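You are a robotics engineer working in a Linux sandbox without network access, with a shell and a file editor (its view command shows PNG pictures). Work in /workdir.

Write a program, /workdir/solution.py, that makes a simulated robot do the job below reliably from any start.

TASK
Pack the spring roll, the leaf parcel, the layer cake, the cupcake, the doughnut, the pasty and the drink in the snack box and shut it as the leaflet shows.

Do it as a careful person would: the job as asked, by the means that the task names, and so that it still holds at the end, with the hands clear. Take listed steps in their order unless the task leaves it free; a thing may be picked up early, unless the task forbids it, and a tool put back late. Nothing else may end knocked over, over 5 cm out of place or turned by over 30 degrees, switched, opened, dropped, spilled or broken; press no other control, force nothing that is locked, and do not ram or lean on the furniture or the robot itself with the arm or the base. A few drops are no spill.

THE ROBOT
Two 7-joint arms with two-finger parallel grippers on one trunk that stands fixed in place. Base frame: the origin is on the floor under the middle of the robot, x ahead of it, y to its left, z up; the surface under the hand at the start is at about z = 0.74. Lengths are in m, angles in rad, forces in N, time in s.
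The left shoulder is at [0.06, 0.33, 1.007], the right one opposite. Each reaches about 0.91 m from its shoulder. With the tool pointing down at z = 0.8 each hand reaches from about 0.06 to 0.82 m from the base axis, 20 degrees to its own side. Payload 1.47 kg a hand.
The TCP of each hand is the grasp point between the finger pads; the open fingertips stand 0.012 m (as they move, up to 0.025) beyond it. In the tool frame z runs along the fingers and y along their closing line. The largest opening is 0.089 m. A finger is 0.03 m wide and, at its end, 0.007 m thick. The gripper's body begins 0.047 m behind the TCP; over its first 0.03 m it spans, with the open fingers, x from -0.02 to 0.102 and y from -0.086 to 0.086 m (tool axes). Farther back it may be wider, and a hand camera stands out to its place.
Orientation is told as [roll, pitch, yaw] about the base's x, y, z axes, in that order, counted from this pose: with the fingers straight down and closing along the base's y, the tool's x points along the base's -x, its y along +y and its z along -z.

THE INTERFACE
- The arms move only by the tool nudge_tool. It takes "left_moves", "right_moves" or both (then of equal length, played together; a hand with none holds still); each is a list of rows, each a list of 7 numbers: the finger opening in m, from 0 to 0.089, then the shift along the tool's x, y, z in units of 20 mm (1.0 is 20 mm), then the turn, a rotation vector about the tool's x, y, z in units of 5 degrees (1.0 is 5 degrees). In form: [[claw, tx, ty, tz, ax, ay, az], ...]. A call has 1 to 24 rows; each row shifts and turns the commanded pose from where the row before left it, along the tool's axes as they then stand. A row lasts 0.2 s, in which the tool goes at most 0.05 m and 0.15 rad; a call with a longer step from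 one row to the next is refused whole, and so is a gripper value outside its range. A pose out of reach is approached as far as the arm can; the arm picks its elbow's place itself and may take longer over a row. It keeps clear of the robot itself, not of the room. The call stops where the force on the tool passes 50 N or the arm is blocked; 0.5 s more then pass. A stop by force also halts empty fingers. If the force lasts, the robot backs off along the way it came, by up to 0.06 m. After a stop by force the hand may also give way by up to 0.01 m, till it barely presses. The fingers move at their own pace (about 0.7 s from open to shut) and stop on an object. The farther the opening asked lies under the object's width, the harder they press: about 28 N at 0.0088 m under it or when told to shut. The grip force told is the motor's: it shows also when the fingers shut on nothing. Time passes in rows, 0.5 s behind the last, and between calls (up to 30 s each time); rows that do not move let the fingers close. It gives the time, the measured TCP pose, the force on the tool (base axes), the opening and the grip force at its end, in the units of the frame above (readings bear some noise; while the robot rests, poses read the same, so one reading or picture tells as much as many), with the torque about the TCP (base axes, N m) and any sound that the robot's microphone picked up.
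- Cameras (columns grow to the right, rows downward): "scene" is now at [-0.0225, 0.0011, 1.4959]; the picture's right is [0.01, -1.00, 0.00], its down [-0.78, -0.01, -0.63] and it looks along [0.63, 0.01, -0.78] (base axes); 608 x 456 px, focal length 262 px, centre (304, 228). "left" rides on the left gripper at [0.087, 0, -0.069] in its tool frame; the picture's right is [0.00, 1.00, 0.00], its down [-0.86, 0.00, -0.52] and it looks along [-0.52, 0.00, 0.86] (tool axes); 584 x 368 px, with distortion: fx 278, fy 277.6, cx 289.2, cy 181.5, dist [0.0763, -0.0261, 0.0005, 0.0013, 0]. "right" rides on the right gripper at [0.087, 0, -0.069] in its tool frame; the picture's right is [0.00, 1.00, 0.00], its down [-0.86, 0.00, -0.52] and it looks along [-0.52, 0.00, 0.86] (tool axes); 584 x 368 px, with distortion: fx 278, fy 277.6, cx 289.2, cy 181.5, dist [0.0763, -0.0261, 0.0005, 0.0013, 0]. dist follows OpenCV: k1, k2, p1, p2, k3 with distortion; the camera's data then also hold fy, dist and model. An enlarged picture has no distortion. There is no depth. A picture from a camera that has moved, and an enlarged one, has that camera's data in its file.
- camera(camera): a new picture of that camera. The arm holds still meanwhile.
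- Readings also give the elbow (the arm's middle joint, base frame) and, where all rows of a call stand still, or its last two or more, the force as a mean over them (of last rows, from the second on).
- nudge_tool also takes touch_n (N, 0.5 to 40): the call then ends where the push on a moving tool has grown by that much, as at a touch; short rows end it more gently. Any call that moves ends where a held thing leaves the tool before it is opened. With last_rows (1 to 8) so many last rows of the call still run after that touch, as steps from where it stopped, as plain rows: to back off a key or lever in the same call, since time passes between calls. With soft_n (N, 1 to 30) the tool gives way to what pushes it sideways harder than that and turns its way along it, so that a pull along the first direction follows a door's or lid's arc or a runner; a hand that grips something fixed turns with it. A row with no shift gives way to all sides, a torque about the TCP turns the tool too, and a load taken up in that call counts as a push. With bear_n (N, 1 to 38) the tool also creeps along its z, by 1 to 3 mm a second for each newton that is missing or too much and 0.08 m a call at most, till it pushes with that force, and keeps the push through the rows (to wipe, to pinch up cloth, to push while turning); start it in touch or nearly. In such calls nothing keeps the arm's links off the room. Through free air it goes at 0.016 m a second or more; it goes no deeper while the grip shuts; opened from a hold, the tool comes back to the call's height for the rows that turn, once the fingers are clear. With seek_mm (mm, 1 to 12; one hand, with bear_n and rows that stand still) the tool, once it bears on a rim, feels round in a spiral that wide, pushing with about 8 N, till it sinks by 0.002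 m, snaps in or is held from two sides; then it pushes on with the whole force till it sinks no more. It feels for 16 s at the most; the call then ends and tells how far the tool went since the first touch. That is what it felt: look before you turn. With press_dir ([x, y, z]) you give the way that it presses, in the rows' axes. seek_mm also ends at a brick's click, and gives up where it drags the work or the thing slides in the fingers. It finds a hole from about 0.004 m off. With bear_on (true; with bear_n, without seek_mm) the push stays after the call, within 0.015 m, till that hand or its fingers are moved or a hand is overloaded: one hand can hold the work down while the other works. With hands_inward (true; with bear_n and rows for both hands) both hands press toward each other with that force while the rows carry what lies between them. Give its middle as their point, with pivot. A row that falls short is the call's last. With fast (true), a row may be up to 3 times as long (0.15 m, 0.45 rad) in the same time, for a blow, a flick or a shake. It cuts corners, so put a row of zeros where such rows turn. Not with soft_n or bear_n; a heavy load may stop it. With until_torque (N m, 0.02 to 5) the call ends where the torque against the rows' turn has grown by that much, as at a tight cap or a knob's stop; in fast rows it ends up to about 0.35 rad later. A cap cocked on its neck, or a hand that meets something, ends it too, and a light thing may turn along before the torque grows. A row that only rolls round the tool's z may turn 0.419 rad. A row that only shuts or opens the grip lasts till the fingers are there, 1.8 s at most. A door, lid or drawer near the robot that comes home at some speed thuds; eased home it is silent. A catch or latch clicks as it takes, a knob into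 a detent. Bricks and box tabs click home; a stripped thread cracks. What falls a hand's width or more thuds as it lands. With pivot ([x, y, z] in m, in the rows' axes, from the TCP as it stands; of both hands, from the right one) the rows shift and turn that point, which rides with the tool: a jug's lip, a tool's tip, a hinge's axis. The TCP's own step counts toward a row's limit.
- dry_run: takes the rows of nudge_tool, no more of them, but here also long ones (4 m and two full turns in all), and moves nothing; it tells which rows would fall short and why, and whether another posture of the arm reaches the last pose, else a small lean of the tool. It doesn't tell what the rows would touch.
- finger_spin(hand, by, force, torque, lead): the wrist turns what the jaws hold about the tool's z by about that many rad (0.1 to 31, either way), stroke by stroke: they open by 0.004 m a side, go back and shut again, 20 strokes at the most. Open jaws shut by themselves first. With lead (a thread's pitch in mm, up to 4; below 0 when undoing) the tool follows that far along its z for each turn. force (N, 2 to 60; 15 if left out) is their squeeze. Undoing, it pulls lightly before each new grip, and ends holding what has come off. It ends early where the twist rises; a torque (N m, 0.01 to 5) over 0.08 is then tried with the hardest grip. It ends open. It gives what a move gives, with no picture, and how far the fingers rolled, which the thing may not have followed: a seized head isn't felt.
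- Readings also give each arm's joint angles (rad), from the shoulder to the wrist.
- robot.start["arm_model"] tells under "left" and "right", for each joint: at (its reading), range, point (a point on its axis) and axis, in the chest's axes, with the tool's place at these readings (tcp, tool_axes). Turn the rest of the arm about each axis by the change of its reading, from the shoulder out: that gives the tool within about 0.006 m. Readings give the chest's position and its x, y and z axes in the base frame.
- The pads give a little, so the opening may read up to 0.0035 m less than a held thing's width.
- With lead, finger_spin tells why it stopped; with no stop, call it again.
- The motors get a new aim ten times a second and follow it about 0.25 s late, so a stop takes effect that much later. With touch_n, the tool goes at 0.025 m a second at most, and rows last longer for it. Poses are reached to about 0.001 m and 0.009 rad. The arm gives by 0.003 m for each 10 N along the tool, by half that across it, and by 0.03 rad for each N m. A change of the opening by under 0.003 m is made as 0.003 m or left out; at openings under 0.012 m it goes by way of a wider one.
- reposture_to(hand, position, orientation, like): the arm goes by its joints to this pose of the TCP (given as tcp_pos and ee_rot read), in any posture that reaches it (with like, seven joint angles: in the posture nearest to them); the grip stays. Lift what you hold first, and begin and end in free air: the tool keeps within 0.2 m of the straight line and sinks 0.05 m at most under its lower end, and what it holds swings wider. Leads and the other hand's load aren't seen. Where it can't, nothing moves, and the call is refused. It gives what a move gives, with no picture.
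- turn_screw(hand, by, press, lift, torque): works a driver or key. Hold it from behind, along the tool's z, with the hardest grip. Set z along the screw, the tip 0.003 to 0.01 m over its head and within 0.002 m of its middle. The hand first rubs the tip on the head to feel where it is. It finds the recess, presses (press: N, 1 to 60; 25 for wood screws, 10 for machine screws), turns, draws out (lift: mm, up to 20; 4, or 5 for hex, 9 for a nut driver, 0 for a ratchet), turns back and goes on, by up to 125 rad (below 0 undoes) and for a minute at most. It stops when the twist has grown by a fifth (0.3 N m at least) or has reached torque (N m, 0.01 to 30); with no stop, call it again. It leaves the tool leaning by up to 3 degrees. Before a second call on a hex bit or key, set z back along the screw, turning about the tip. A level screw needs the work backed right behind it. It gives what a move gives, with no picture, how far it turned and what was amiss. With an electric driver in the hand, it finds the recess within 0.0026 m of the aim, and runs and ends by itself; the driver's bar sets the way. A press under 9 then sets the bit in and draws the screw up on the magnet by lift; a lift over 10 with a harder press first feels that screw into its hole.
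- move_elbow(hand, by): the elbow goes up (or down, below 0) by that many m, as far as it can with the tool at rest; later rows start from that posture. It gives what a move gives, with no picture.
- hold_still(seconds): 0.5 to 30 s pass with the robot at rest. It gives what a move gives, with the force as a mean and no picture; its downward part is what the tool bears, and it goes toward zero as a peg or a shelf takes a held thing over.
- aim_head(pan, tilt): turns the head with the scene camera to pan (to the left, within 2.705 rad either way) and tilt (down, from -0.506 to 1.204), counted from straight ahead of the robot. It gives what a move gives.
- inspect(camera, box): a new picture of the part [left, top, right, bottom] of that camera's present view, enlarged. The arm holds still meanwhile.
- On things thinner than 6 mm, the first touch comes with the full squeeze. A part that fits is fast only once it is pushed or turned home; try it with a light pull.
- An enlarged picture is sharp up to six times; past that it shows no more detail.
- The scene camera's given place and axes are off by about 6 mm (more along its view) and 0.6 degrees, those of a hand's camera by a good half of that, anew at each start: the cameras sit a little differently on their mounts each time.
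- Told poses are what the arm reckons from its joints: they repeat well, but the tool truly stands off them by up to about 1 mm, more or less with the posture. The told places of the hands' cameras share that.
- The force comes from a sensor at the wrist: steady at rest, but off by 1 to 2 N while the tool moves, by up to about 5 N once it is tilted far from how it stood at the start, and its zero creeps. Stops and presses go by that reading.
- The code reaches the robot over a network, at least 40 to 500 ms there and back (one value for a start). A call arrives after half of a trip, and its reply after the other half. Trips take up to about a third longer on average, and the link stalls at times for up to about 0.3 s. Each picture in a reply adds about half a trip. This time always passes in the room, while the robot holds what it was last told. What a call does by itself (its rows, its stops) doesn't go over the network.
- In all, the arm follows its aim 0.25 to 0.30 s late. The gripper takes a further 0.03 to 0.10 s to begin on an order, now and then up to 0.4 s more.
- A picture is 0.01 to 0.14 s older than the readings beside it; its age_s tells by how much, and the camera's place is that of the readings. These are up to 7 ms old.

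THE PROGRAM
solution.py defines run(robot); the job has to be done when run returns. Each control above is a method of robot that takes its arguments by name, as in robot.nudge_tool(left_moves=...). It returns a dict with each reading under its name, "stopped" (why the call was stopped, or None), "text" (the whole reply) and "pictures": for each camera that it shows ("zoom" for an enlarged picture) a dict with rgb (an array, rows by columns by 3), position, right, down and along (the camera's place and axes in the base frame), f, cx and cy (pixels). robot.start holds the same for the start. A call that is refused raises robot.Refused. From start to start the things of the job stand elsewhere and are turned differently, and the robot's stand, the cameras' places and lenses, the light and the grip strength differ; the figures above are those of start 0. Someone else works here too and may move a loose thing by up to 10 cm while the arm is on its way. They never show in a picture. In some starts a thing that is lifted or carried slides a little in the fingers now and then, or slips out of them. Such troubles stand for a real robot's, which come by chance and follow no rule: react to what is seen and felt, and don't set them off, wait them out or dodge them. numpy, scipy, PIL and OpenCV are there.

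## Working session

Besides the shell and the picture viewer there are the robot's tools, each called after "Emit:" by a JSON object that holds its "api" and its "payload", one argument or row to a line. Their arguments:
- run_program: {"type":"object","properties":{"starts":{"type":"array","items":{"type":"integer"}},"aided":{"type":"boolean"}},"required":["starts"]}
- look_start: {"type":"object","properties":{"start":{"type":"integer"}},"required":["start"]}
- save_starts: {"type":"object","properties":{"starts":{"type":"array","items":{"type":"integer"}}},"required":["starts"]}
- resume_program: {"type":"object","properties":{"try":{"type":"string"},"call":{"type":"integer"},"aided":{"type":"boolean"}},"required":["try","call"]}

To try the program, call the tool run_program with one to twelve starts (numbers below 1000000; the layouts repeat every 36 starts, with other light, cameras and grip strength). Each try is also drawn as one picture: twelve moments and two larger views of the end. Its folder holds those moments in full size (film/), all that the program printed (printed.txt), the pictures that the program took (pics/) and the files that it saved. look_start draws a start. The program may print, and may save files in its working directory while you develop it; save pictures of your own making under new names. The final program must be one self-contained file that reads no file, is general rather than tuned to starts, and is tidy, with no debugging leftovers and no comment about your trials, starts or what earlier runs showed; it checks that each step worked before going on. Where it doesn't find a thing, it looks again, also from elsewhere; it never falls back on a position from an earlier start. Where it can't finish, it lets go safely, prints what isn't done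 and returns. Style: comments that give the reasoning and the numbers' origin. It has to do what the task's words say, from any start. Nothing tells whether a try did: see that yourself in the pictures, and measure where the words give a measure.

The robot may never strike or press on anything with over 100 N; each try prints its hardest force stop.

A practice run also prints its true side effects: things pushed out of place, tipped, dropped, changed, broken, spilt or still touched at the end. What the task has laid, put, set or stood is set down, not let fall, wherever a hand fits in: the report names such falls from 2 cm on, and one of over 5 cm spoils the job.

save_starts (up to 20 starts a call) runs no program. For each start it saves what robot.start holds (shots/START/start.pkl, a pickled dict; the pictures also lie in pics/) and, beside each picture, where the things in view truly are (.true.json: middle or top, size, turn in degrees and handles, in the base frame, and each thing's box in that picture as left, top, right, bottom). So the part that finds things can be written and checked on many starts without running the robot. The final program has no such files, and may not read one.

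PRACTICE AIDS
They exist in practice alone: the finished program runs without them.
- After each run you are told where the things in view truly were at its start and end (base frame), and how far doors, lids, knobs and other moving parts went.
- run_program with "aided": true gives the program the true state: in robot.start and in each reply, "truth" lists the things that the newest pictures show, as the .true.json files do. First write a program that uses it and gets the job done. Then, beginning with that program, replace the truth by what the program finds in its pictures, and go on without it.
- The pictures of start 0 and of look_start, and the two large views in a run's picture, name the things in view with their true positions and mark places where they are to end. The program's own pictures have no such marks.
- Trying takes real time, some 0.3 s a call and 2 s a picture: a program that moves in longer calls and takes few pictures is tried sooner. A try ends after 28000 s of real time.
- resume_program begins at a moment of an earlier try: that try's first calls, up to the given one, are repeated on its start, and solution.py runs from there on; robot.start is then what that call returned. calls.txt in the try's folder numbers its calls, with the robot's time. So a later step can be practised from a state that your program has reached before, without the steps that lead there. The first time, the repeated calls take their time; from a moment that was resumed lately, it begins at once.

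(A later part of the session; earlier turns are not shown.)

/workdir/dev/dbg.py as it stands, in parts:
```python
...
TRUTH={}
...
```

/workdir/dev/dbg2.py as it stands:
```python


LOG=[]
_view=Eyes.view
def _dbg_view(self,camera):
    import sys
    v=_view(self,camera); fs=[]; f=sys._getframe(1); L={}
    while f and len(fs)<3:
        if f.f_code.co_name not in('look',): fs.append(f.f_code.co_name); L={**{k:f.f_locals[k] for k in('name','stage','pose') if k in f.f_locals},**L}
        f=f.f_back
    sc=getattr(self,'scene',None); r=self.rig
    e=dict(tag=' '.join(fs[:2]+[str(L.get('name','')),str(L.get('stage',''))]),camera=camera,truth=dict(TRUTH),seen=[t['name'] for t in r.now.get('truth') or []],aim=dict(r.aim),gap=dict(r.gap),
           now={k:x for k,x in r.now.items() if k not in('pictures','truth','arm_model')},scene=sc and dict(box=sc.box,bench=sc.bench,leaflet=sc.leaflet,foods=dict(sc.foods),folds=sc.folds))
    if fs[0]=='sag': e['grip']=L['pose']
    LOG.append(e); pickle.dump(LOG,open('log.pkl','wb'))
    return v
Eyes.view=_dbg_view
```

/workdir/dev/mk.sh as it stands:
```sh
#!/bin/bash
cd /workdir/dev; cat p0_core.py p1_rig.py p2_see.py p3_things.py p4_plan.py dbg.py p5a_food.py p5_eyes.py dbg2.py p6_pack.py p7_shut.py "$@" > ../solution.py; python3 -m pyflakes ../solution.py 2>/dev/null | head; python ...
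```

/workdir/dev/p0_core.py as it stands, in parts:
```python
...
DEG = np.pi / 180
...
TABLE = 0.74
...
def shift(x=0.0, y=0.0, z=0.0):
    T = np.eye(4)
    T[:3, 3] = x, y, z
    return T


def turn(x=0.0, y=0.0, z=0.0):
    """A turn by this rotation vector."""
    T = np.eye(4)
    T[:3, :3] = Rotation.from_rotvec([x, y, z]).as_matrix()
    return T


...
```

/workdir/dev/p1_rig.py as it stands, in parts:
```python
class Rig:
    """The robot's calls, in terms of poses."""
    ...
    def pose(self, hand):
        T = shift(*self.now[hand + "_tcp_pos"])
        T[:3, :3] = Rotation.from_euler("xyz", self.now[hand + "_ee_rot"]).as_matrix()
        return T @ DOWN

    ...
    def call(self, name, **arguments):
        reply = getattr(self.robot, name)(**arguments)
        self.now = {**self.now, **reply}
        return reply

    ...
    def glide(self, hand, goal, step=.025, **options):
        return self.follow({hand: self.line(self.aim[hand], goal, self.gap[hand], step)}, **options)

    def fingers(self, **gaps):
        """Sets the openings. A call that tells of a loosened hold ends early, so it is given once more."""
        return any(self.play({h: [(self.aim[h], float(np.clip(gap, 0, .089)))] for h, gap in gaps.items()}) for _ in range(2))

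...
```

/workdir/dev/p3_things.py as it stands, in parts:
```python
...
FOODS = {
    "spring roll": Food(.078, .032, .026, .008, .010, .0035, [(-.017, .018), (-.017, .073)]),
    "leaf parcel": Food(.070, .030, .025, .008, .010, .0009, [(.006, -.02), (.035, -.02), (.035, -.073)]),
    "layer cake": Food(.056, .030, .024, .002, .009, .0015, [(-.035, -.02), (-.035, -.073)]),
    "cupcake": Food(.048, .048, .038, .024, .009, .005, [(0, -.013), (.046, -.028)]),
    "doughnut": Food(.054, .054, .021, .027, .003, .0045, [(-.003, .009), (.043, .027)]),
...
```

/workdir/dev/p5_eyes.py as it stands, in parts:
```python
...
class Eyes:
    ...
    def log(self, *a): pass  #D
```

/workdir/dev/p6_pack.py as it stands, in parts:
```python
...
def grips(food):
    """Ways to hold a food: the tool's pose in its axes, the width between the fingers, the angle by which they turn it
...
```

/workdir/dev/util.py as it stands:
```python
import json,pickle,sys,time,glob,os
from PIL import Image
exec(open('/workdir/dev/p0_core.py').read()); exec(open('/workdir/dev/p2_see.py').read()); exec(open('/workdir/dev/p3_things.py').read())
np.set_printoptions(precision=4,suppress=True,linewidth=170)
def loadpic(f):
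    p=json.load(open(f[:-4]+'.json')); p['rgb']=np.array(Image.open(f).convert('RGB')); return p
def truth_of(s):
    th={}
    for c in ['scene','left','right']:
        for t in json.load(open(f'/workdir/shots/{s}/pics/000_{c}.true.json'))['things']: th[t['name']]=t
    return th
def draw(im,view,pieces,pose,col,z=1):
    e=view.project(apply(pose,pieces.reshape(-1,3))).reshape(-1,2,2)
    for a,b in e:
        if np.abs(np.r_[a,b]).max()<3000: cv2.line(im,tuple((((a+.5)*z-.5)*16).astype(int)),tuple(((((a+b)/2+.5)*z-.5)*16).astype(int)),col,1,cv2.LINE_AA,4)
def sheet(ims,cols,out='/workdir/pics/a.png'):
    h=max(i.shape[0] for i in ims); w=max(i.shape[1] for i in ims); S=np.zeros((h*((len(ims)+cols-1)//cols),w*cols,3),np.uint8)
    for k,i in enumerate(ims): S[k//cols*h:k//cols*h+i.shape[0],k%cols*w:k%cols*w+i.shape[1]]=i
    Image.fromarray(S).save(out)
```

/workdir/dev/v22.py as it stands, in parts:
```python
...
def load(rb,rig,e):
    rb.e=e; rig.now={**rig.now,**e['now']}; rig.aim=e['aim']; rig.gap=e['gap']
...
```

Emit:
{"api": "resume_program", "payload": {
  "try": "044_start47",
  "call": 119,
  "aided": true
}}

```text
start 47: the program ran to its end; ended at 262 s after 37 calls; force stops 0; side effects: none; picture: runs/045_start47/film.png
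truly, at the start (base frame, m): spring roll middle [0.652, -0.159, 0.753], turned -1.0 degrees; snack box inside top [0.559, 0.01, 0.742], turned -90.0 degrees; layer cake middle [0.453, -0.19, 0.752], turned 73.0 degrees; cupcake middle [0.517, 0.246, 0.759], turned 90.0 degrees; doughnut middle [0.661, 0.288, 0.751], turned 175.0 degrees; drink middle [0.703, 0.109, 0.76], turned -176.0 degrees; snack box middle [0.555, 0.01, 0.741], turned -90.0 degrees; snack box left lid wing middle [0.628, 0.135, 0.886], turned to 0.0 degrees (shut 90.0, open 0.0); snack box right lid wing middle [0.629, -0.114, 0.886], turned to 0.0 degrees (shut 90.0, open 0.0); snack box right wall top middle [0.555, -0.094, 0.811], turned to 90.0 degrees (shut 90.0, open 0.0); snack box right front ear middle [0.515, -0.093, 0.774], turned to 89.6 degrees (shut 90.0, open 0.0); snack box tuck flap middle [0.629, 0.01, 0.988], turned to 0.0 degrees (shut 90.0, open 0.0); snack box right outer wall middle [0.555, -0.096, 0.776], turned to 89.6 degrees (shut 90.0, open 0.0); snack box right inner wall middle [0.555, -0.091, 0.776], turned to 90.0 degrees (shut 90.0, open 0.0); snack box left wall top middle [0.555, 0.114, 0.811], turned to 90.0 degrees (shut 90.0, open 0.0); snack box lid middle [0.629, 0.01, 0.883], turned to 0.0 degrees (shut 90.0, open 0.0)
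truly, at the end (base frame, m): spring roll middle [0.498, 0.128, 0.755], turned 1.0 degrees; snack box inside top [0.518, 0.053, 0.742], turned -90.0 degrees; leaf parcel middle [0.789, -0.062, 0.752], turned 94.0 degrees; layer cake middle [0.453, -0.19, 0.752], turned 73.0 degrees; cupcake middle [0.517, 0.246, 0.759], turned 90.0 degrees; doughnut middle [0.661, 0.288, 0.751], turned 175.0 degrees; pasty middle [0.675, -0.029, 0.75], turned -95.0 degrees; drink middle [0.703, 0.109, 0.76], turned -176.0 degrees; snack box middle [0.514, 0.053, 0.741], turned -90.0 degrees; snack box right lid wing middle [0.589, -0.071, 0.886], turned to -0.0 degrees (shut 90.0, open 0.0); snack box back wall middle [0.588, 0.053, 0.776], turned to 90.0 degrees (shut 90.0, open 0.0); snack box lid middle [0.588, 0.053, 0.883], turned to -0.0 degrees (shut 90.0, open 0.0); snack box right inner wall middle [0.515, -0.048, 0.776], turned to 90.2 degrees (shut 90.0, open 0.0); snack box right wall top middle [0.515, -0.051, 0.811], turned to 90.1 degrees (shut 90.0, open 0.0); snack box leaflet middle [0.85, -0.348, 0.873], turned -95.0 degrees; snack box tuck flap middle [0.588, 0.053, 0.988], turned to -0.0 degrees (shut 90.0, open 0.0)
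truly, parts that move: snack box left lid wing turns from 90 (shut) to 0 (open) degrees: 0 at the start, 0 to 0 on the way, 0 at the end; snack box right lid wing turns from 90 (shut) to 0 (open) degrees: 0 at the start, 0 to 0 on the way, -0 at the end; snack box right wall top turns from 90 (shut) to 0 (open) degrees: 90 at the start, 90 to 90.1 on the way, 90.1 at the end; snack box right front ear turns from 90 (shut) to 0 (open) degrees: 89.6 at the start, 89.6 to 89.7 on the way, 89.6 at the end; snack box tuck flap turns from 90 (shut) to 0 (open) degrees: 0 at the start, 0 to 0 on the way, -0 at the end; snack box right outer wall turns from 90 (shut) to 0 (open) degrees: 89.6 at the start, 89.6 to 89.9 on the way, 89.7 at the end; snack box right inner wall turns from 90 (shut) to 0 (open) degrees: 90 at the start, 90 to 90.3 on the way, 90.2 at the end; snack box left wall top turns from 90 (shut) to 0 (open) degrees: 90 at the start, 90 to 90 on the way, 90 at the end
[[-0.098  0.986  0.136  0.785]
 [ 0.933  0.044  0.357 -0.067]
 [ 0.346  0.162 -0.924  0.776]
 [ 0.     0.     0.     1.   ]] [0.173, 0.353, -1.466]
gap 35.5 w 36.0 [0.0, 0.0, 0.2, 0.1] F [-0.2, 0.0, -0.4]
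gap 32.3 w 32.0 [0.1, 0.2, 0.0, 0.0] F [-0.2, 0.1, -0.4]
gap 29.1 w 29.6 [1.1, 1.4, 1.6, 1.5] F [-0.2, 0.2, 0.0]
up 1 w 29.2 [0.6, 0.9, 0.6, 1.1] F [-0.3, 0.3, -0.3]
     [0.788, -0.061, 0.753] 95.0 2
up 2 w 29.2 [0.3, 0.5, 0.2, 0.0] F [0.0, 0.2, -0.1]
     [0.788, -0.061, 0.753] 95.0 3
up 4 w 28.8 [0.5, 0.6, 0.2, 0.3] F [0.2, 0.2, -0.2]
     [0.788, -0.061, 0.753] 94.0 2
up 8 w 28.8 [0.0, 0.1, 0.0, 0.0] F [-0.1, 0.4, -0.1]
     [0.789, -0.062, 0.752] 94.0 0
up 15 w 28.8 [0.1, 0.0, 0.0, 0.1] F [-0.1, 0.2, -0.3]
     [0.789, -0.062, 0.752] 94.0 0
```

```bash
cd /workdir/dev; cat > t22.py <<'E'
import glob,pickle,numpy as np,collections,sys
D=collections.defaultdict(list)
for f in sorted(glob.glob('/workdir/runs/0[3-9]*/log.pkl')):
    for e in pickle.load(open(f,'rb')):
        if e['tag'].startswith('sag') and 'grip' in e:
            n=' '.join(e['tag'].split()[2:]).rstrip(' 2'); h=e['camera']; t=e['truth'].get(n)
            if not t: continue
            G=e['grip']; held=e['aim'][h]@np.linalg.inv(G)
            sag=held[2,3]-t['foot_top_z'][0]
            pitch=np.degrees(np.arcsin(G[2,0])); roll=np.degrees(np.arcsin(G[2,1]))
            D[n].append((f.split('/')[3][:3]+f.split('/')[3][9:],e['tag'].split()[1],'%.1f'%(e['gap'][h]*1e3),'%.1f'%(e['now'][h+'_width']*1e3),e['now'][h+'_finger_force'],'p%d r%d'%(round(pitch),round(roll)),'sag %.0f'%(sag*1e3),'tilt',t['tilt']))
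for n in sys.argv[1:]:
    print(n)
    for r in D[n]: print('  ',*r)
E
python3 t22.py "leaf parcel" "spring roll"
```

```text
leaf parcel
   03410 pick 29.1 29.9 0.4 p0 r0 sag 0 tilt 0
   03410 put 29.1 29.9 0.3 p0 r0 sag 1 tilt 1
   0349 pick 29.1 29.2 1.4 p0 r0 sag 0 tilt 0
   0349 put 29.1 29.2 2.0 p0 r0 sag 1 tilt 0
   03636 pick 29.1 29.5 1.0 p0 r0 sag 1 tilt 0
   03636 put 29.1 29.5 0.4 p0 r0 sag 1 tilt 0
   03637 pick 29.1 29.6 1.4 p0 r0 sag 0 tilt 0
   03637 put 29.1 29.6 1.0 p0 r0 sag 1 tilt 0
   03638 pick 29.1 29.6 0.8 p0 r0 sag 1 tilt 0
   03638 put 29.1 29.6 0.7 p0 r0 sag -1 tilt 0
   03639 pick 29.1 29.1 1.4 p0 r0 sag 0 tilt 0
   03639 put 29.1 29.1 1.2 p0 r0 sag 1 tilt 0
   03640 pick 29.1 29.2 1.8 p0 r0 sag 0 tilt 0
   03640 put 29.1 29.2 1.8 p0 r0 sag 1 tilt 0
   03646 pick 29.1 29.1 1.3 p0 r0 sag 0 tilt 0
   03646 put 29.1 29.1 1.6 p0 r0 sag -1 tilt 0
   03736 pick 29.1 29.5 1.6 p0 r0 sag 0 tilt 0
   03736 put 29.1 29.5 1.2 p0 r0 sag 1 tilt 0
   03737 pick 29.1 29.6 1.1 p0 r0 sag 0 tilt 0
   03737 put 29.1 29.6 1.4 p0 r0 sag 1 tilt 0
   03741 pick 29.1 29.3 1.9 p0 r0 sag 0 tilt 0
   03741 put 29.1 29.3 1.9 p0 r0 sag 0 tilt 0
   03742 pick 29.1 29.2 1.8 p0 r0 sag 0 tilt 0
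   03742 put 29.1 29.2 1.7 p0 r0 sag 1 tilt 0
   03743 pick 29.1 29.6 1.2 p0 r0 sag 0 tilt 0
   03743 put 29.1 29.6 1.1 p0 r0 sag 1 tilt 0
   03744 pick 29.1 29.6 1.4 p0 r0 sag 0 tilt 0
   03744 put 29.1 29.6 1.4 p0 r0 sag 1 tilt 0
   04447 pick 29.1 28.8 0.1 p-10 r-10 sag 30 tilt 0
   04447 pick 29.1 28.8 0.0 p-20 r-17 sag 30 tilt 0
   04447 pick 29.1 28.8 0.0 p20 r9 sag 30 tilt 0
   04447 pick 29.1 28.8 0.0 p20 r9 sag 30 tilt 0
   04447 pick 29.1 28.8 0.1 p20 r9 sag 30 tilt 0
   04447 pick 29.1 28.8 0.1 p20 r9 sag 30 tilt 0
   04447 pick 29.1 28.8 0.1 p-20 r-17 sag 30 tilt 0
   04447 pick 28.2 28.0 0.0 p-20 r-9 sag 30 tilt 0
   04447 pick 28.2 28.0 0.1 p-20 r-9 sag 30 tilt 0
   04447 pick 28.2 29.2 0.1 p-20 r-9 sag 30 tilt 0
   04447 pick 29.1 28.8 0.0 p-10 r-18 sag 30 tilt 0
   04448 pick 29.1 29.2 1.5 p0 r0 sag 0 tilt 0
   04448 put 29.1 29.2 2.5 p0 r0 sag 0 tilt 0
   04449 pick 29.1 29.6 0.9 p0 r0 sag 0 tilt 0
   04449 put 29.1 29.6 1.2 p0 r0 sag 0 tilt 0
   04450 pick 29.1 29.7 1.6 p-20 r0 sag 0 tilt 0
   04450 put 29.1 29.7 1.4 p-20 r0 sag 0 tilt 0
   04450 pick 29.1 29.9 0.6 p0 r0 sag 0 tilt 0
   04450 put 29.1 29.9 0.9 p0 r0 sag 1 tilt 0
   04451 pick 29.1 29.6 1.2 p0 r0 sag 0 tilt 0
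   04451 put 29.1 29.6 1.2 p0 r0 sag 1 tilt 0
   04452 pick 29.1 29.1 1.9 p0 r0 sag 0 tilt 0
   04452 put 29.1 29.1 1.7 p0 r0 sag 0 tilt 0
spring roll
   03410 pick 28.5 28.3 0.2 p0 r0 sag -1 tilt 0
   03410 put 28.5 28.3 1.0 p0 r0 sag 0 tilt 0
   0349 pick 28.5 28.8 1.8 p0 r0 sag 0 tilt 0
   0349 put 28.5 28.8 1.5 p0 r0 sag 0 tilt 0
   03636 pick 28.5 27.6 3.6 p-10 r0 sag 1 tilt 0
   03636 put 28.5 27.6 3.6 p-10 r0 sag 1 tilt 0
   03637 pick 28.5 29.1 2.1 p0 r0 sag 0 tilt 0
   03637 put 28.5 29.1 2.0 p0 r0 sag 0 tilt 0
   03638 pick 28.5 28.1 2.5 p0 r0 sag 0 tilt 0
   03638 put 28.5 28.1 2.3 p0 r0 sag 1 tilt 0
   03639 pick 28.5 28.2 2.7 p0 r0 sag 0 tilt 0
   03639 put 28.5 28.2 2.1 p0 r0 sag -1 tilt 0
   03640 pick 28.5 28.8 1.5 p0 r0 sag 0 tilt 0
   03640 put 28.5 28.8 2.2 p0 r0 sag 5 tilt 0
   03646 pick 28.5 28.8 1.3 p-10 r0 sag 1 tilt 0
   03646 put 28.5 28.8 2.0 p-10 r0 sag 1 tilt 0
   03736 pick 28.5 27.6 3.5 p-10 r0 sag 1 tilt 0
   03736 put 28.5 27.6 2.9 p-10 r0 sag 2 tilt 0
   03737 pick 28.5 29.1 1.4 p0 r0 sag 0 tilt 0
   03737 put 28.5 29.1 1.8 p0 r0 sag 0 tilt 0
   03741 pick 28.5 28.7 2.2 p0 r0 sag 1 tilt 0
   03741 put 28.5 28.7 1.9 p0 r0 sag 1 tilt 0
   03742 pick 28.5 28.9 2.1 p-10 r0 sag 0 tilt 0
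   03742 put 28.5 28.9 2.0 p-10 r0 sag 1 tilt 0
   03743 pick 28.5 28.1 2.3 p0 r0 sag 0 tilt 0
   03743 put 28.5 28.1 2.4 p0 r0 sag 0 tilt 0
   03744 pick 28.5 28.8 1.8 p0 r0 sag 0 tilt 0
   03744 put 28.5 28.8 1.8 p0 r0 sag 0 tilt 0
   04447 pick 28.5 28.8 1.5 p0 r0 sag 1 tilt 0
   04447 put 28.5 28.8 1.8 p0 r0 sag 1 tilt 0
   04448 pick 28.5 28.8 2.3 p-10 r0 sag 1 tilt 0
   04448 put 28.5 28.8 2.0 p-10 r0 sag 1 tilt 0
   04449 pick 28.5 27.9 3.0 p0 r0 sag 1 tilt 0
   04449 put 28.5 27.9 2.9 p0 r0 sag 2 tilt 0
   04450 pick 28.5 28.8 1.6 p0 r0 sag 1 tilt 0
   04450 put 28.5 28.8 1.9 p0 r0 sag 2 tilt 1
   04451 pick 28.5 29.3 1.0 p0 r0 sag 0 tilt 0
   04451 put 28.5 29.3 1.0 p0 r0 sag 1 tilt 1
   04452 pick 74.5 72.3 0.8 p-30 r0 sag 0 tilt 0
   04452 put 74.5 72.8 0.8 p-30 r0 sag 0 tilt 0
   04452 pick 28.5 28.8 0.1 p0 r0 sag 30 tilt 0
   04452 pick 28.5 28.0 3.1 p0 r0 sag 0 tilt 0
   04452 put 28.5 29.6 0.1 p0 r0 sag 95 tilt 180
```

```bash
cd /workdir/dev; cat > e18.py <<'E'

def W(rig,tag,h='right',n=2):
    r=[rig.now[h+'_finger_force']]+[rig.call('hold_still',seconds=.5)[h+'_finger_force'] for _ in range(n)]
    print(tag,'w %.1f'%(rig.now[h+'_width']*1e3),r,'F',rig.now[h+'_force'])
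def run(robot):
    rig=Rig(robot); h='right'; low0=rig.aim[h]
    for dz,gap in ((-.002,.0291),(0,.0278),(-.004,.0291)):
        print('--',dz,gap)
        rig.fingers(right=.045); low=shift(z=dz)@low0; rig.glide(h,low,.005,touch_n=3); low=rig.aim[h]; print('z',low[2,3])
        for g in (gap+.0064,gap+.0032,gap):
            rig.fingers(right=g)
        W(rig,'gap %.1f'%(g*1e3))
        rig.call('inspect',camera=h,box=[200,150,380,330])
        for z in (.002,.005,.012):
            rig.glide(h,shift(z=z)@low,.015); W(rig,'up %.0f'%(z*1e3),n=1); rig.call('camera',camera=h); t=TRUTH['leaf parcel']; print('    ',t['centre'],t['yaw'],t['tilt'])
        rig.glide(h,low,.005)
E
./mk.sh e18.py
```

```text
(no output)
```

Emit:
{"api": "resume_program", "payload": {
  "try": "044_start47",
  "call": 119,
  "aided": true
}}

```text
start 47: the program ran to its end; ended at 279 s after 55 calls; force stops 0; side effects: snack rice is still touched; picture: runs/046_start47/film.png
truly, at the start (base frame, m): spring roll middle [0.652, -0.159, 0.753], turned -1.0 degrees; snack box inside top [0.559, 0.01, 0.742], turned -90.0 degrees; layer cake middle [0.453, -0.19, 0.752], turned 73.0 degrees; cupcake middle [0.517, 0.246, 0.759], turned 90.0 degrees; doughnut middle [0.661, 0.288, 0.751], turned 175.0 degrees; drink middle [0.703, 0.109, 0.76], turned -176.0 degrees; snack box middle [0.555, 0.01, 0.741], turned -90.0 degrees; snack box left lid wing middle [0.628, 0.135, 0.886], turned to 0.0 degrees (shut 90.0, open 0.0); snack box right lid wing middle [0.629, -0.114, 0.886], turned to 0.0 degrees (shut 90.0, open 0.0); snack box right wall top middle [0.555, -0.094, 0.811], turned to 90.0 degrees (shut 90.0, open 0.0); snack box right front ear middle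 [0.515, -0.093, 0.774], turned to 89.6 degrees (shut 90.0, open 0.0); snack box tuck flap middle [0.629, 0.01, 0.988], turned to 0.0 degrees (shut 90.0, open 0.0); snack box right outer wall middle [0.555, -0.096, 0.776], turned to 89.6 degrees (shut 90.0, open 0.0); snack box right inner wall middle [0.555, -0.091, 0.776], turned to 90.0 degrees (shut 90.0, open 0.0); snack box left wall top middle [0.555, 0.114, 0.811], turned to 90.0 degrees (shut 90.0, open 0.0); snack box lid middle [0.629, 0.01, 0.883], turned to 0.0 degrees (shut 90.0, open 0.0)
truly, at the end (base frame, m): spring roll middle [0.498, 0.128, 0.755], turned 1.0 degrees; snack box inside top [0.518, 0.053, 0.742], turned -90.0 degrees; leaf parcel middle [0.789, -0.06, 0.754], turned 93.0 degrees; layer cake middle [0.453, -0.19, 0.752], turned 73.0 degrees; cupcake middle [0.517, 0.246, 0.759], turned 90.0 degrees; doughnut middle [0.661, 0.288, 0.751], turned 175.0 degrees; pasty middle [0.675, -0.029, 0.75], turned -95.0 degrees; drink middle [0.703, 0.109, 0.76], turned -176.0 degrees; snack box middle [0.514, 0.053, 0.741], turned -90.0 degrees; snack box right lid wing middle [0.589, -0.071, 0.886], turned to -0.0 degrees (shut 90.0, open 0.0); snack box back wall middle [0.588, 0.053, 0.776], turned to 90.0 degrees (shut 90.0, open 0.0); snack box lid middle [0.588, 0.053, 0.883], turned to -0.0 degrees (shut 90.0, open 0.0); snack box right outer wall middle [0.515, -0.053, 0.776], turned to 89.7 degrees (shut 90.0, open 0.0); snack box right inner wall middle [0.515, -0.048, 0.776], turned to 90.2 degrees (shut 90.0, open 0.0); snack box right wall top middle [0.515, -0.051, 0.811], turned to 90.1 degrees (shut 90.0, open 0.0); snack box leaflet middle [0.85, -0.348, 0.873], turned -95.0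 degrees
truly, parts that move: snack box left lid wing turns from 90 (shut) to 0 (open) degrees: 0 at the start, 0 to 0 on the way, 0 at the end; snack box right lid wing turns from 90 (shut) to 0 (open) degrees: 0 at the start, 0 to 0 on the way, -0 at the end; snack box right wall top turns from 90 (shut) to 0 (open) degrees: 90 at the start, 90 to 90.1 on the way, 90.1 at the end; snack box right front ear turns from 90 (shut) to 0 (open) degrees: 89.6 at the start, 89.6 to 89.6 on the way, 89.6 at the end; snack box tuck flap turns from 90 (shut) to 0 (open) degrees: 0 at the start, 0 to 0 on the way, 0 at the end; snack box right outer wall turns from 90 (shut) to 0 (open) degrees: 89.6 at the start, 89.6 to 89.7 on the way, 89.7 at the end; snack box right inner wall turns from 90 (shut) to 0 (open) degrees: 90 at the start, 90 to 90.2 on the way, 90.2 at the end; snack box left wall top turns from 90 (shut) to 0 (open) degrees: 90 at the start, 90 to 90 on the way, 90 at the end
-- -0.002 0.0291
z 0.7739
gap 29.1 w 29.6 [1.6, 1.6, 1.7] F [0.1, 0.2, 0.8]
up 2 w 29.2 [0.7, 0.5] F [0.0, -0.1, 0.1]
     [0.788, -0.061, 0.753] 94.0 3
up 5 w 29.2 [0.2, 0.5] F [-0.2, 0.1, -0.4]
     [0.789, -0.061, 0.753] 94.0 3
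up 12 w 28.8 [0.2, 0.1] F [-0.1, 0.1, -0.3]
     [0.789, -0.061, 0.752] 93.0 0
-- 0 0.0278
z 0.7759
gap 27.8 w 28.4 [3.4, 3.6, 3.4] F [0.0, 0.4, 1.2]
up 2 w 27.6 [2.9, 1.7] F [0.1, 0.3, 0.3]
     [0.789, -0.061, 0.754] 93.0 6
up 5 w 27.2 [0.6, 0.9] F [-0.1, 0.2, -0.7]
     [0.79, -0.06, 0.757] 93.0 8
up 12 w 27.2 [1.0, 0.6] F [-0.3, 0.1, -0.8]
     [0.789, -0.06, 0.764] 93.0 8
-- -0.004 0.0291
z 0.7719
gap 29.1 w 27.6 [1.1, 0.9, 1.1] F [-0.4, 0.2, 0.8]
up 2 w 30.0 [0.2, 0.0] F [-0.1, 0.2, -0.4]
     [0.789, -0.06, 0.752] 93.0 0
up 5 w 30.0 [0.1, 0.0] F [-0.1, 0.1, 0.1]
     [0.789, -0.06, 0.752] 93.0 0
up 12 w 30.0 [0.0, 0.1] F [-0.1, 0.3, -0.3]
     [0.789, -0.06, 0.752] 93.0 0
```

```bash
cd /workdir/dev; ls ../runs/046_start47/pics | tail -14; python3 - <<'E'
import cv2,glob,numpy as np
P=sorted(glob.glob('/workdir/runs/046_start47/pics/*zoom*.png'))
print(P)
cv2.imwrite('/workdir/pics/a.png',np.hstack([cv2.resize(cv2.imread(p),(500,500)) for p in P]))
E
```

```text
179_right.json
179_right.png
183_right.json
183_right.png
186_right.json
186_right.png
196_zoom.json
196_zoom.png
199_right.json
199_right.png
202_right.json
202_right.png
205_right.json
205_right.png
['/workdir/runs/046_start47/pics/156_zoom.png', '/workdir/runs/046_start47/pics/176_zoom.png', '/workdir/runs/046_start47/pics/196_zoom.png']
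```

View /workdir/pics/a.png

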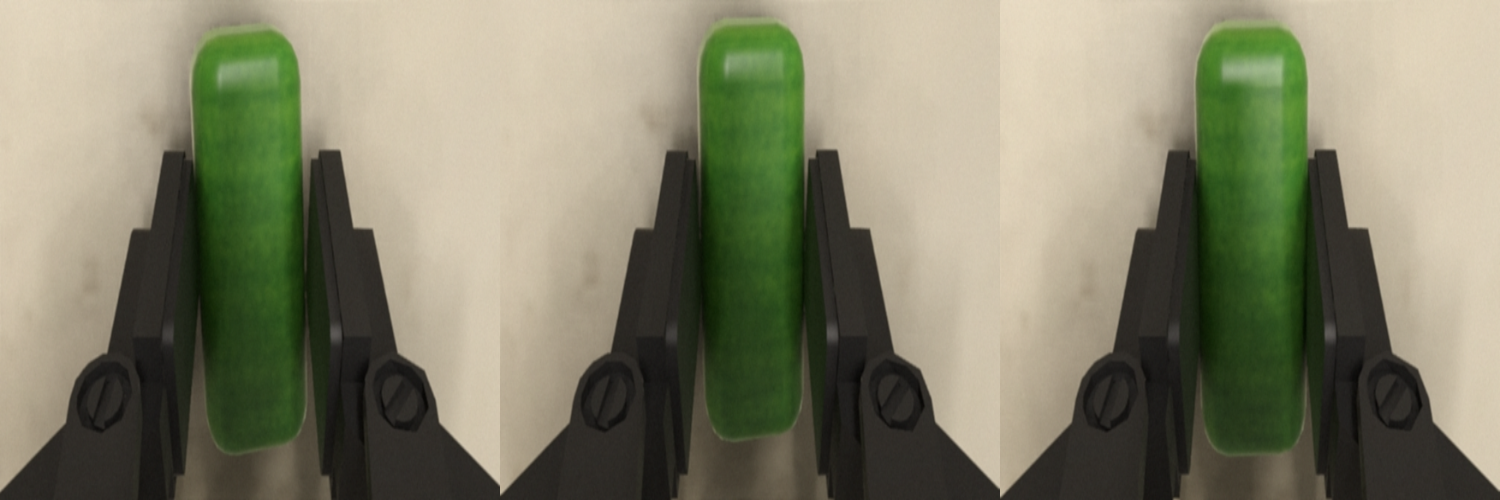

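```bash
cd /workdir/dev; grep -n "camera" ../runs/044_start47/calls.txt | awk '$2>380' | head -30; grep -n "camera" ../runs/044_start48/calls.txt | head -24; python3 - <<'E'
import pickle
for i,e in enumerate(pickle.load(open('/workdir/runs/044_start48/log.pkl','rb'))[:22]): print(i,e['tag'],e['camera'],e['now']['t'])
E
cat > e0.py <<'E'

def run(robot):
    pass
E
./mk.sh e0.py
```

```text
214:214 386.6 s camera
220:220 394.1 s camera
223:223 406.5 s camera
226:226 409.7 s camera
228:228 412.8 s camera
240:240 427.1 s camera
246:246 434.6 s camera
249:249 445.1 s camera
252:252 448.5 s camera
254:254 451.4 s camera
266:266 465.2 s camera
272:272 472.8 s camera
275:275 483.4 s camera
278:278 486.8 s camera
280:280 490.0 s camera
293:293 504.6 s camera
299:299 512.2 s camera
304:304 531.6 s camera
311:311 540.7 s camera
317:317 561.4 s camera
320:320 564.6 s camera
322:322 567.5 s camera
330:330 576.5 s camera
336:336 584.0 s camera
4:4 12.4 s camera
7:7 17.9 s camera
9:9 21.6 s camera
12:12 27.2 s camera
15:15 33.4 s camera
20:20 44.5 s camera
27:27 54.5 s camera
33:33 68.8 s camera
36:36 72.3 s camera
38:38 75.6 s camera
46:46 86.3 s camera
51:51 98.6 s camera
57:57 110.2 s camera
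64:64 123.9 s camera
70:70 134.8 s camera
73:73 138.4 s camera
75:75 141.5 s camera
82:82 150.2 s camera
86:86 158.2 s camera
92:92 169.8 s camera
99:99 182.8 s camera
107:107 200.8 s camera
111:111 210.0 s camera
114:114 213.8 s camera
0 survey run   right 12.2
1 find_leaflet survey   right 17.7
2 survey run   left 21.4
3 search survey   scene 26.9
4 search survey   left 33.1
5 slide_box pack spring roll  right 44.3
6 slide_box pack spring roll  right 54.2
7 pick pack spring roll 0 right 68.5
8 pick pack spring roll 1 right 72.0
9 pick pack spring roll 2 right 75.3
10 sag pick spring roll 2 right 86.1
11 sag put spring roll  right 98.4
12 put pack spring roll  right 109.9
13 push stow spring roll  right 123.7
14 pick pack leaf parcel 0 right 134.5
15 pick pack leaf parcel 1 right 138.2
16 pick pack leaf parcel 2 right 141.2
17 sag pick leaf parcel 2 right 149.9
18 sag put leaf parcel  right 157.9
19 put pack leaf parcel  right 169.6
20 push stow leaf parcel  right 182.6
21 push stow leaf parcel  right 200.6
```

```bash
cd /workdir/dev; cat > e19.py <<'E'

def W(rig,h='right',n=2):
    r=[rig.call('hold_still',seconds=.5)[h+'_finger_force'] for _ in range(n)]
    return 'w %.1f f %.1f/%.1f'%(rig.now[h+'_width']*1e3,rig.f0,np.mean(r))
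def run(robot):
    rig=Rig(robot); h='right'; N='leaf parcel'
    def food():
        rig.call('camera',camera=h); t=TRUTH[N]; P=shift(*t['centre'][:2],TABLE)@turn(z=t['yaw']*DEG)
        return P,t
    def close(gap):
        for g in (gap+.0064,gap+.0032,gap): rig.fingers(right=g)
        rig.f0=rig.now['right_finger_force']
    G=list(grips(FOODS[N]))
    def grip(P,roll,pitch):
        c=[g for g in G if g.width<.04 and not g.skew and abs(np.degrees(np.arcsin(g.pose[2,0]))-pitch)<2 and abs(np.degrees(np.arcsin(g.pose[2,1]))-roll)<2]
        return min((P@g.pose for g in c),key=lambda T:np.abs(T-rig.aim[h]).sum())
    for roll,pitch,gaps in ((0,0,(.0298,.0291,.0284,.0277)),(10,0,(.0291,.028)),(-10,0,(.0291,)),(18,0,(.0291,.028)),(0,0,(.0291,))):
        for gap in gaps:
            rig.fingers(right=.05); P,t=food(); low=grip(P,roll,pitch); rig.glide(h,low,.01); close(gap); s=W(rig)
            rig.glide(h,shift(z=.012)@low,.015); rig.f0=rig.now['right_finger_force']; s+=' | up '+W(rig); P,t=food()
            print('roll',roll,'gap %.1f'%(gap*1e3),s,'z',t['centre'][2],'tilt',t['tilt'])
            rig.glide(h,low,.005)
    rig.fingers(right=.05); rig.glide(h,shift(z=.05)@low)
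E
./mk.sh e19.py
```

```text
(no output)
```

Emit:
{"api": "resume_program", "payload": {
  "try": "044_start48",
  "call": 75,
  "aided": true
}}

```text
start 48: the program ran to its end; ended at 295 s after 137 calls; force stops 0; side effects: none; picture: runs/047_start48/film.png
truly, at the start (base frame, m): spring roll middle [0.682, -0.132, 0.753], turned -74.0 degrees; snack box inside top [0.559, -0.04, 0.742], turned -90.0 degrees; leaf parcel middle [0.633, -0.256, 0.752], turned 156.0 degrees; layer cake middle [0.403, -0.065, 0.752], turned -6.0 degrees; cupcake middle [0.668, 0.188, 0.759], turned 178.0 degrees; doughnut middle [0.487, 0.165, 0.751], turned -44.0 degrees; pasty middle [0.45, 0.281, 0.75], turned 20.0 degrees; snack box middle [0.555, -0.04, 0.741], turned -90.0 degrees; snack box right lid wing middle [0.629, -0.164, 0.886], turned to 0.0 degrees (shut 90.0, open 0.0); snack box right wall top middle [0.555, -0.144, 0.811], turned to 90.0 degrees (shut 90.0, open 0.0); snack box tuck flap middle [0.629, -0.04, 0.988], turned to 0.0 degrees (shut 90.0, open 0.0); snack box right outer wall middle [0.555, -0.146, 0.776], turned to 89.6 degrees (shut 90.0, open 0.0); snack box right inner wall middle [0.555, -0.141, 0.776], turned to 90.0 degrees (shut 90.0, open 0.0); snack box right back ear middle [0.595, -0.143, 0.774], turned to 89.6 degrees (shut 90.0, open 0.0); snack box lid middle [0.629, -0.04, 0.883], turned to 0.0 degrees (shut 90.0, open 0.0); snack box left lid wing middle [0.628, 0.085, 0.886], turned to 0.0 degrees (shut 90.0, open 0.0)
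truly, at the end (base frame, m): spring roll middle [0.501, 0.074, 0.755], turned 179.0 degrees; snack box inside top [0.52, 0.001, 0.742], turned -90.0 degrees; leaf parcel middle [0.639, -0.25, 0.752], turned 156.0 degrees; layer cake middle [0.403, -0.065, 0.752], turned -6.0 degrees; cupcake middle [0.668, 0.188, 0.759], turned 178.0 degrees; doughnut middle [0.487, 0.165, 0.751], turned -44.0 degrees; pasty middle [0.45, 0.281, 0.75], turned 20.0 degrees; snack box middle [0.516, 0.001, 0.741], turned -90.0 degrees; snack box right lid wing middle [0.589, -0.123, 0.886], turned to 0.0 degrees (shut 90.0, open 0.0); snack box right back ear middle [0.556, -0.102, 0.774], turned to 89.6 degrees (shut 90.0, open 0.0); snack box right wall top middle [0.516, -0.102, 0.811], turned to 90.2 degrees (shut 90.0, open 0.0); snack box right inner wall middle [0.516, -0.1, 0.776], turned to 90.1 degrees (shut 90.0, open 0.0); snack box back wall middle [0.59, 0.001, 0.776], turned to 90.0 degrees (shut 90.0, open 0.0); snack box lid middle [0.59, 0.001, 0.883], turned to -0.0 degrees (shut 90.0, open 0.0); snack box leaflet middle [0.874, -0.42, 0.873], turned -90.0 degrees; snack box tuck flap middle [0.59, 0.001, 0.988], turned to 0.0 degrees (shut 90.0, open 0.0)
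truly, parts that move: snack box right lid wing turns from 90 (shut) to 0 (open) degrees: 0 at the start, 0 to 0 on the way, 0 at the end; snack box right wall top turns from 90 (shut) to 0 (open) degrees: 90 at the start, 90 to 90.3 on the way, 90.2 at the end; snack box tuck flap turns from 90 (shut) to 0 (open) degrees: 0 at the start, 0 to 0 on the way, 0 at the end; snack box right outer wall turns from 90 (shut) to 0 (open) degrees: 89.6 at the start, 89.6 to 89.7 on the way, 89.7 at the end; snack box right inner wall turns from 90 (shut) to 0 (open) degrees: 90 at the start, 90 to 90.1 on the way, 90.1 at the end; snack box right back ear turns from 90 (shut) to 0 (open) degrees: 89.6 at the start, 89.6 to 89.6 on the way, 89.6 at the end; snack box lid turns from 90 (shut) to 0 (open) degrees: 0 at the start, 0 to 0 on the way, -0 at the end; snack box left lid wing turns from 90 (shut) to 0 (open) degrees: 0 at the start, 0 to 0 on the way, -0 at the end
roll 0 gap 29.8 w 29.9 f 1.0/0.7 | up w 29.9 f 0.6/0.8 z 0.764 tilt 0
roll 0 gap 29.1 w 29.7 f 1.6/1.5 | up w 29.7 f 1.0/1.0 z 0.764 tilt 0
roll 0 gap 28.4 w 29.2 f 1.8/2.0 | up w 29.2 f 2.3/1.9 z 0.764 tilt 0
roll 0 gap 27.7 w 28.8 f 0.1/1.6 | up w 28.8 f 1.4/1.2 z 0.764 tilt 0
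roll 10 gap 29.1 w 29.9 f 2.3/3.1 | up w 28.8 f 0.2/0.9 z 0.753 tilt 2
roll 10 gap 28.0 w 29.7 f 3.9/3.8 | up w 28.1 f 1.1/0.9 z 0.759 tilt 9
roll -10 gap 29.1 w 29.9 f 2.7/2.2 | up w 29.2 f 0.0/0.2 z 0.752 tilt 0
roll 18 gap 29.1 w 30.8 f 3.8/3.9 | up w 29.7 f 0.8/0.7 z 0.757 tilt 9
roll 18 gap 28.0 w 30.4 f 6.2/6.4 | up w 29.2 f 3.0/3.1 z 0.761 tilt 8
roll 0 gap 29.1 w 29.2 f 0.1/0.2 | up w 29.2 f 0.1/0.2 z 0.752 tilt 0
```

```bash
cd /workdir/dev; python3 t22.py "layer cake" "pasty" "cupcake" "doughnut" "drink" | grep -v "p0 r0 sag -\?[012] tilt [01]$"; grep -h "aside" ../runs/02[5-9]*/printed.txt ../runs/03*/printed.txt ../runs/044*/printed.txt | cut -c1-60 | head -70; cat fake.py all.sh
```

```text
layer cake
   03640 pick 28.5 28.3 0.9 p20 r0 sag 1 tilt 0
   03640 put 28.5 28.3 0.7 p20 r0 sag 1 tilt 0
   03646 pick 28.5 28.0 0.5 p52 r0 sag 1 tilt 1
   03646 put 28.5 28.0 1.4 p52 r0 sag 3 tilt 3
   03744 pick 28.5 28.8 0.8 p-10 r0 sag 0 tilt 0
   03744 put 28.5 28.8 0.9 p-10 r0 sag 1 tilt 1
   04450 pick 28.5 27.1 1.5 p-10 r0 sag 2 tilt 0
   04450 put 28.5 27.1 2.0 p-10 r0 sag 0 tilt 0
   04451 put 28.5 27.2 1.6 p0 r0 sag 3 tilt 1
   04452 put 28.5 28.8 1.5 p0 r0 sag 4 tilt 0
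pasty
   03636 pick 29.7 30.0 0.8 p-10 r0 sag 0 tilt 0
   03636 put 29.7 30.0 0.9 p-10 r0 sag 1 tilt 0
   03637 pick 30.6 31.6 1.4 p-10 r0 sag 0 tilt 0
   03637 put 30.6 31.6 1.3 p-10 r0 sag 0 tilt 0
   03638 pick 30.6 31.1 1.3 p30 r0 sag 1 tilt 1
   03638 put 30.6 31.1 0.9 p30 r0 sag 1 tilt 1
   03736 pick 29.7 30.4 0.8 p-10 r0 sag 2 tilt 2
   03736 put 29.7 30.4 0.9 p-10 r0 sag 1 tilt 2
   03737 pick 30.6 31.6 1.7 p-10 r0 sag 1 tilt 0
   03737 put 30.6 31.6 1.4 p-10 r0 sag 1 tilt 0
   03741 pick 30.6 30.7 0.0 p-20 r0 sag 30 tilt 0
   03741 pick 30.6 31.3 0.6 p-20 r0 sag -1 tilt 0
   03741 put 30.6 31.3 0.6 p-20 r0 sag 2 tilt 2
   03743 pick 30.6 31.9 4.2 p0 r-10 sag 1 tilt 0
   03743 put 30.6 31.9 4.3 p0 r-10 sag 0 tilt 0
   03744 pick 30.6 31.6 1.4 p-10 r0 sag 0 tilt 0
   03744 put 30.6 31.6 1.3 p-10 r0 sag 0 tilt 0
   04448 pick 30.6 31.5 2.1 p-10 r0 sag 0 tilt 0
   04448 put 30.6 31.5 2.6 p-10 r0 sag 0 tilt 0
   04450 put 30.6 31.3 1.9 p0 r0 sag 5 tilt 2
   04451 pick 30.6 31.5 2.1 p-10 r0 sag 1 tilt 0
   04451 put 30.6 31.5 2.2 p-10 r0 sag 1 tilt 0
   04452 put 30.6 31.2 2.4 p0 r0 sag 4 tilt 1
cupcake
   03636 pick 43.0 43.5 2.0 p-30 r0 sag 0 tilt 0
   03636 put 43.0 43.5 1.4 p-30 r0 sag 0 tilt 0
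   03637 pick 43.0 43.2 1.6 p-10 r0 sag 0 tilt 0
   03637 put 43.0 43.2 1.6 p-10 r0 sag 0 tilt 0
   03640 pick 43.0 43.7 1.3 p40 r0 sag 0 tilt 0
   03640 put 43.0 43.7 1.3 p40 r0 sag 4 tilt 2
   03640 pick 43.0 43.7 1.3 p-10 r0 sag -0 tilt 0
   03640 put 43.0 43.7 1.0 p-10 r0 sag 0 tilt 0
   03646 pick 43.0 42.3 2.5 p-10 r0 sag 1 tilt 0
   03646 put 43.0 42.3 1.5 p-10 r0 sag 1 tilt 0
   03736 pick 43.0 43.5 1.1 p-30 r0 sag 0 tilt 0
   03736 put 43.0 43.5 1.6 p-30 r0 sag 1 tilt 0
   03737 pick 43.0 43.2 2.0 p-10 r0 sag 1 tilt 0
   03737 put 43.0 43.2 2.0 p-10 r0 sag 1 tilt 0
   03741 put 43.0 43.2 0.7 p0 r0 sag 3 tilt 0
   04449 pick 43.0 43.1 1.8 p-30 r0 sag 0 tilt 0
   04449 put 43.0 43.1 1.7 p-30 r0 sag 0 tilt 0
   04451 pick 43.0 42.8 2.4 p30 r0 sag 0 tilt 0
   04451 put 43.0 43.1 1.7 p30 r0 sag 0 tilt 0
doughnut
   03637 pick 49.5 49.6 1.4 p20 r0 sag 1 tilt 0
   03637 put 49.5 50.0 1.7 p20 r0 sag 0 tilt 0
   03638 pick 49.5 48.5 2.4 p-10 r0 sag 1 tilt 0
   03638 put 49.5 48.5 2.4 p-10 r0 sag 0 tilt 0
   03646 pick 49.5 50.1 0.9 p-10 r0 sag 0 tilt 0
   03646 put 49.5 50.1 1.5 p-10 r0 sag 0 tilt 0
   03737 pick 49.5 50.0 1.4 p20 r0 sag 1 tilt 0
   03737 put 49.5 50.0 1.7 p20 r0 sag 0 tilt 0
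   04450 put 49.5 48.8 1.5 p0 r0 sag 3 tilt 0
   04452 pick 49.5 49.9 1.1 p-10 r0 sag -1 tilt 0
   04452 put 49.5 49.9 1.0 p-10 r0 sag 0 tilt 0
drink
   0349 pick 52.0 54.8 18.3 p40 r0 sag 0 tilt 0
   0349 put 52.0 54.8 19.3 p40 r0 sag -1 tilt 0
   03640 pick 52.0 54.8 17.4 p-10 r0 sag 2 tilt 0
   03640 put 52.0 54.4 16.6 p-10 r0 sag 1 tilt 0
   03646 pick 52.0 54.9 18.0 p40 r0 sag 1 tilt 0
   03646 put 52.0 54.9 18.3 p40 r0 sag 1 tilt 0
   03741 pick 52.0 54.5 18.2 p-10 r0 sag 1 tilt 0
   03741 put 52.0 54.5 17.7 p-10 r0 sag 3 tilt 0
   03742 pick 52.0 54.7 17.3 p40 r0 sag 0 tilt 0
   03742 put 52.0 54.7 17.4 p40 r0 sag 1 tilt 0
   04448 pick 52.0 54.5 16.9 p-10 r0 sag 1 tilt 0
   04448 put 52.0 54.5 17.4 p-10 r0 sag 0 tilt 0
   04451 pick 52.0 54.7 17.7 p-10 r0 sag 0 tilt 0
   04451 put 52.0 54.3 16.7 p-10 r0 sag 1 tilt 0
   04452 put 52.0 54.1 17.7 p0 r0 sag 3 tilt 7
cupca l 2.6 0.6 aside
dough l 2.6 0.4 aside
pasty r 2.7 0.6 aside
layer r 2.4 0.4 aside
cupca l 2.9 0.8 aside
layer r 7.0 3.1 aside
layer r 6.8 3.1 aside
layer r 7.7 4.4 aside
drink l 2.6 0.8 aside
cupca l 2.6 0.6 aside
dough l 2.6 0.4 aside
pasty l 2.9 0.6 aside
pasty l 3.0 0.6 aside
drink l 2.5 0.8 aside
pasty l 3.1 0.7 aside
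leaf  r 3.2 0.9 aside
leaf  r 5.0 2.6 aside
leaf  r 3.4 1.1 aside
leaf  r 3.5 1.1 aside
leaf  r 3.7 1.1 aside
leaf  r 3.6 1.1 aside
leaf  r 5.0 2.6 aside
leaf  r 3.4 1.1 aside
leaf  r 3.8 1.1 aside
leaf  r 4.1 1.1 aside
leaf  r 5.0 2.5 aside
cupca l 2.5 0.6 aside
cupca l 2.5 0.6 aside
leaf  l 2.5 0.4 aside
cupca l 2.6 0.6 aside
drink l 2.1 0.4 aside
sprin r 4.7 2.6 aside
dough l 2.6 0.4 aside
from util import *
import io,contextlib
for f in ('p1_rig','p4_plan','dbg','p6_pack'): exec(open('/workdir/dev/'+f+'.py').read())
class Fake:
    class Refused(Exception): pass
    def __init__(s,n):
        s.start=pickle.load(open(f'/workdir/shots/{n}/start.pkl','rb')); st=s.start; s.t=0; s.calls=0
        s.arm={h:Arm(st['arm_model'][h],np.array(st['chest position']),SIDE[h]) for h in HANDS}
        s.q={h:np.array(st[h+'_joint angles']) for h in HANDS}; s.gap={h:.089 for h in HANDS}; s.aim={h:s.arm[h].tool(s.q[h]) for h in HANDS}
        st.update(s.reply())
    def reply(s,text=''):
        s.calls+=1; r=dict(stopped=None,text=text,t=s.t)
        for h in HANDS:
            T=s.arm[h].tool(s.q[h]); r.update({h+'_tcp_pos':T[:3,3],h+'_ee_rot':Rotation.from_matrix((T@DOWN)[:3,:3]).as_euler('xyz'),h+'_joint angles':s.q[h],h+'_width':s.gap[h] or .007,h+'_finger_force':2.,h+'_force':[0,0,0]})
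        return r
    def nudge_tool(s,left_moves=None,right_moves=None,**k):
        text=''
        for h,rows in(('left',left_moves),('right',right_moves)):
            for r in rows or ():
                s.aim[h]=s.aim[h]@shift(*np.array(r[1:4])*.02)@turn(*np.array(r[4:])*5*DEG); s.gap[h]=r[0]
                s.q[h],ok=s.arm[h].follow(s.q[h],s.aim[h],6); s.t+=.2
                if not ok or (np.minimum(s.q[h]-s.arm[h].low,s.arm[h].high-s.q[h])<0).any(): text='out of reach'
        s.t+=1; return s.reply(text)
    def reposture_to(s,hand,position,orientation,like):
        s.q[hand]=np.array(like); s.aim[hand]=s.arm[hand].tool(s.q[hand]); s.t+=3; return s.reply()
    def hold_still(s,seconds): return s.reply()
class FakeEyes:
    def __init__(s,scene,rng): s.scene=scene; s.rng=rng; s.last={}
    def look(s,*a):
        for n,P in list(s.scene.foods.items()):
            if s.scene.in_box(n) is not None:
                L=s.scene.in_box(n)
                if n not in s.last or apart(L,s.last[n])>.001:
                    s.scene.foods[n]=P@shift(*s.rng.normal(0,.002,2))@turn(z=s.rng.normal(0,.03)); s.last[n]=s.scene.in_box(n)
        return set(FOODS)
    def sag(s,h,n,p): return 0.
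def layout(n,seed=0):
    rng=np.random.default_rng(n+100*seed); th=truth_of(n); b=th['snack box']['centre']; sc=Scene(shift(b[0],b[1],TABLE))
    LF=pickle.load(open('/workdir/dev/leaflets.pkl','rb')); sc.leaflet=sc.box@LF[n]
    for nme in FOODS:
        if nme in th: sc.foods[nme]=shift(*th[nme]['centre'][:2],TABLE)@turn(z=th[nme]['yaw']*DEG)
    for nme,f in FOODS.items():
        while nme not in sc.foods:
            P=sc.box@shift(rng.uniform(.11,.28),rng.uniform(-.18,.14))@turn(z=rng.uniform(0,6.3)); B=food_balls(f,P)
            if clearance(sc.slabs()[1:],B[:,:3],B[:,3])>.022 and np.hypot(P[0,3]-.06,abs(P[1,3])-.33)<.85: sc.foods[nme]=P
    return sc
def trial(n,seed=0,show=False):
    R=Fake(n); rig=Rig(R); sc=layout(n,seed); P=Packer(rig,FakeEyes(sc,np.random.default_rng(n))); out=io.StringIO(); t0=time.time(); res='ok'
    pos={k:(inverse(sc.box)@v)[:2,3].round(2).tolist() for k,v in sc.foods.items()}
    with contextlib.redirect_stdout(out):
        try:
            for name in FOODS: P.pack(name)
        except Stuck as e: res='STUCK %s %s'%(e,pos[name])
    o=out.getvalue()
    if show: print(pos); print(o)
    import re
    print(n,res,'t %.0f calls %d cpu %.0f'%(R.t,R.calls,time.time()-t0),'room',o.count(' room ['),'staged',o.count('aside'),'nopush',o.count('no push'),'!!',o.count('!!')+o.count('no route')+o.count('blocked'),'tight',[int(x) for x in re.findall(r'ok room (-?\d+)',o) if int(x)<3],flush=True)
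    return P
if __name__=='__main__':
    a=sys.argv[1:]; 
    for n in eval(a[0]): trial(n,int(a[1]) if len(a)>1 else 0,len(a)>2)
#!/bin/bash
cd /workdir/dev; (python3 fake.py "range(0,36,2)" $1 > /tmp/a.txt 2>&1 &  python3 fake.py "range(1,36,2)" $1 > /tmp/b.txt 2>&1; wait); sort -n /tmp/a.txt /tmp/b.txt > /tmp/c.txt; grep -v " ok .*nopush 0 !! 0" /tmp/c.txt | cut -c1-150; awk '/ ok /{n++;t+=$4;r+=$10;s+=$12;c+=$8}END{print n" ok; mean t",t/n,"cpu",c/n,"room",r/n,"staged",s/n}' /tmp/c.txt
```

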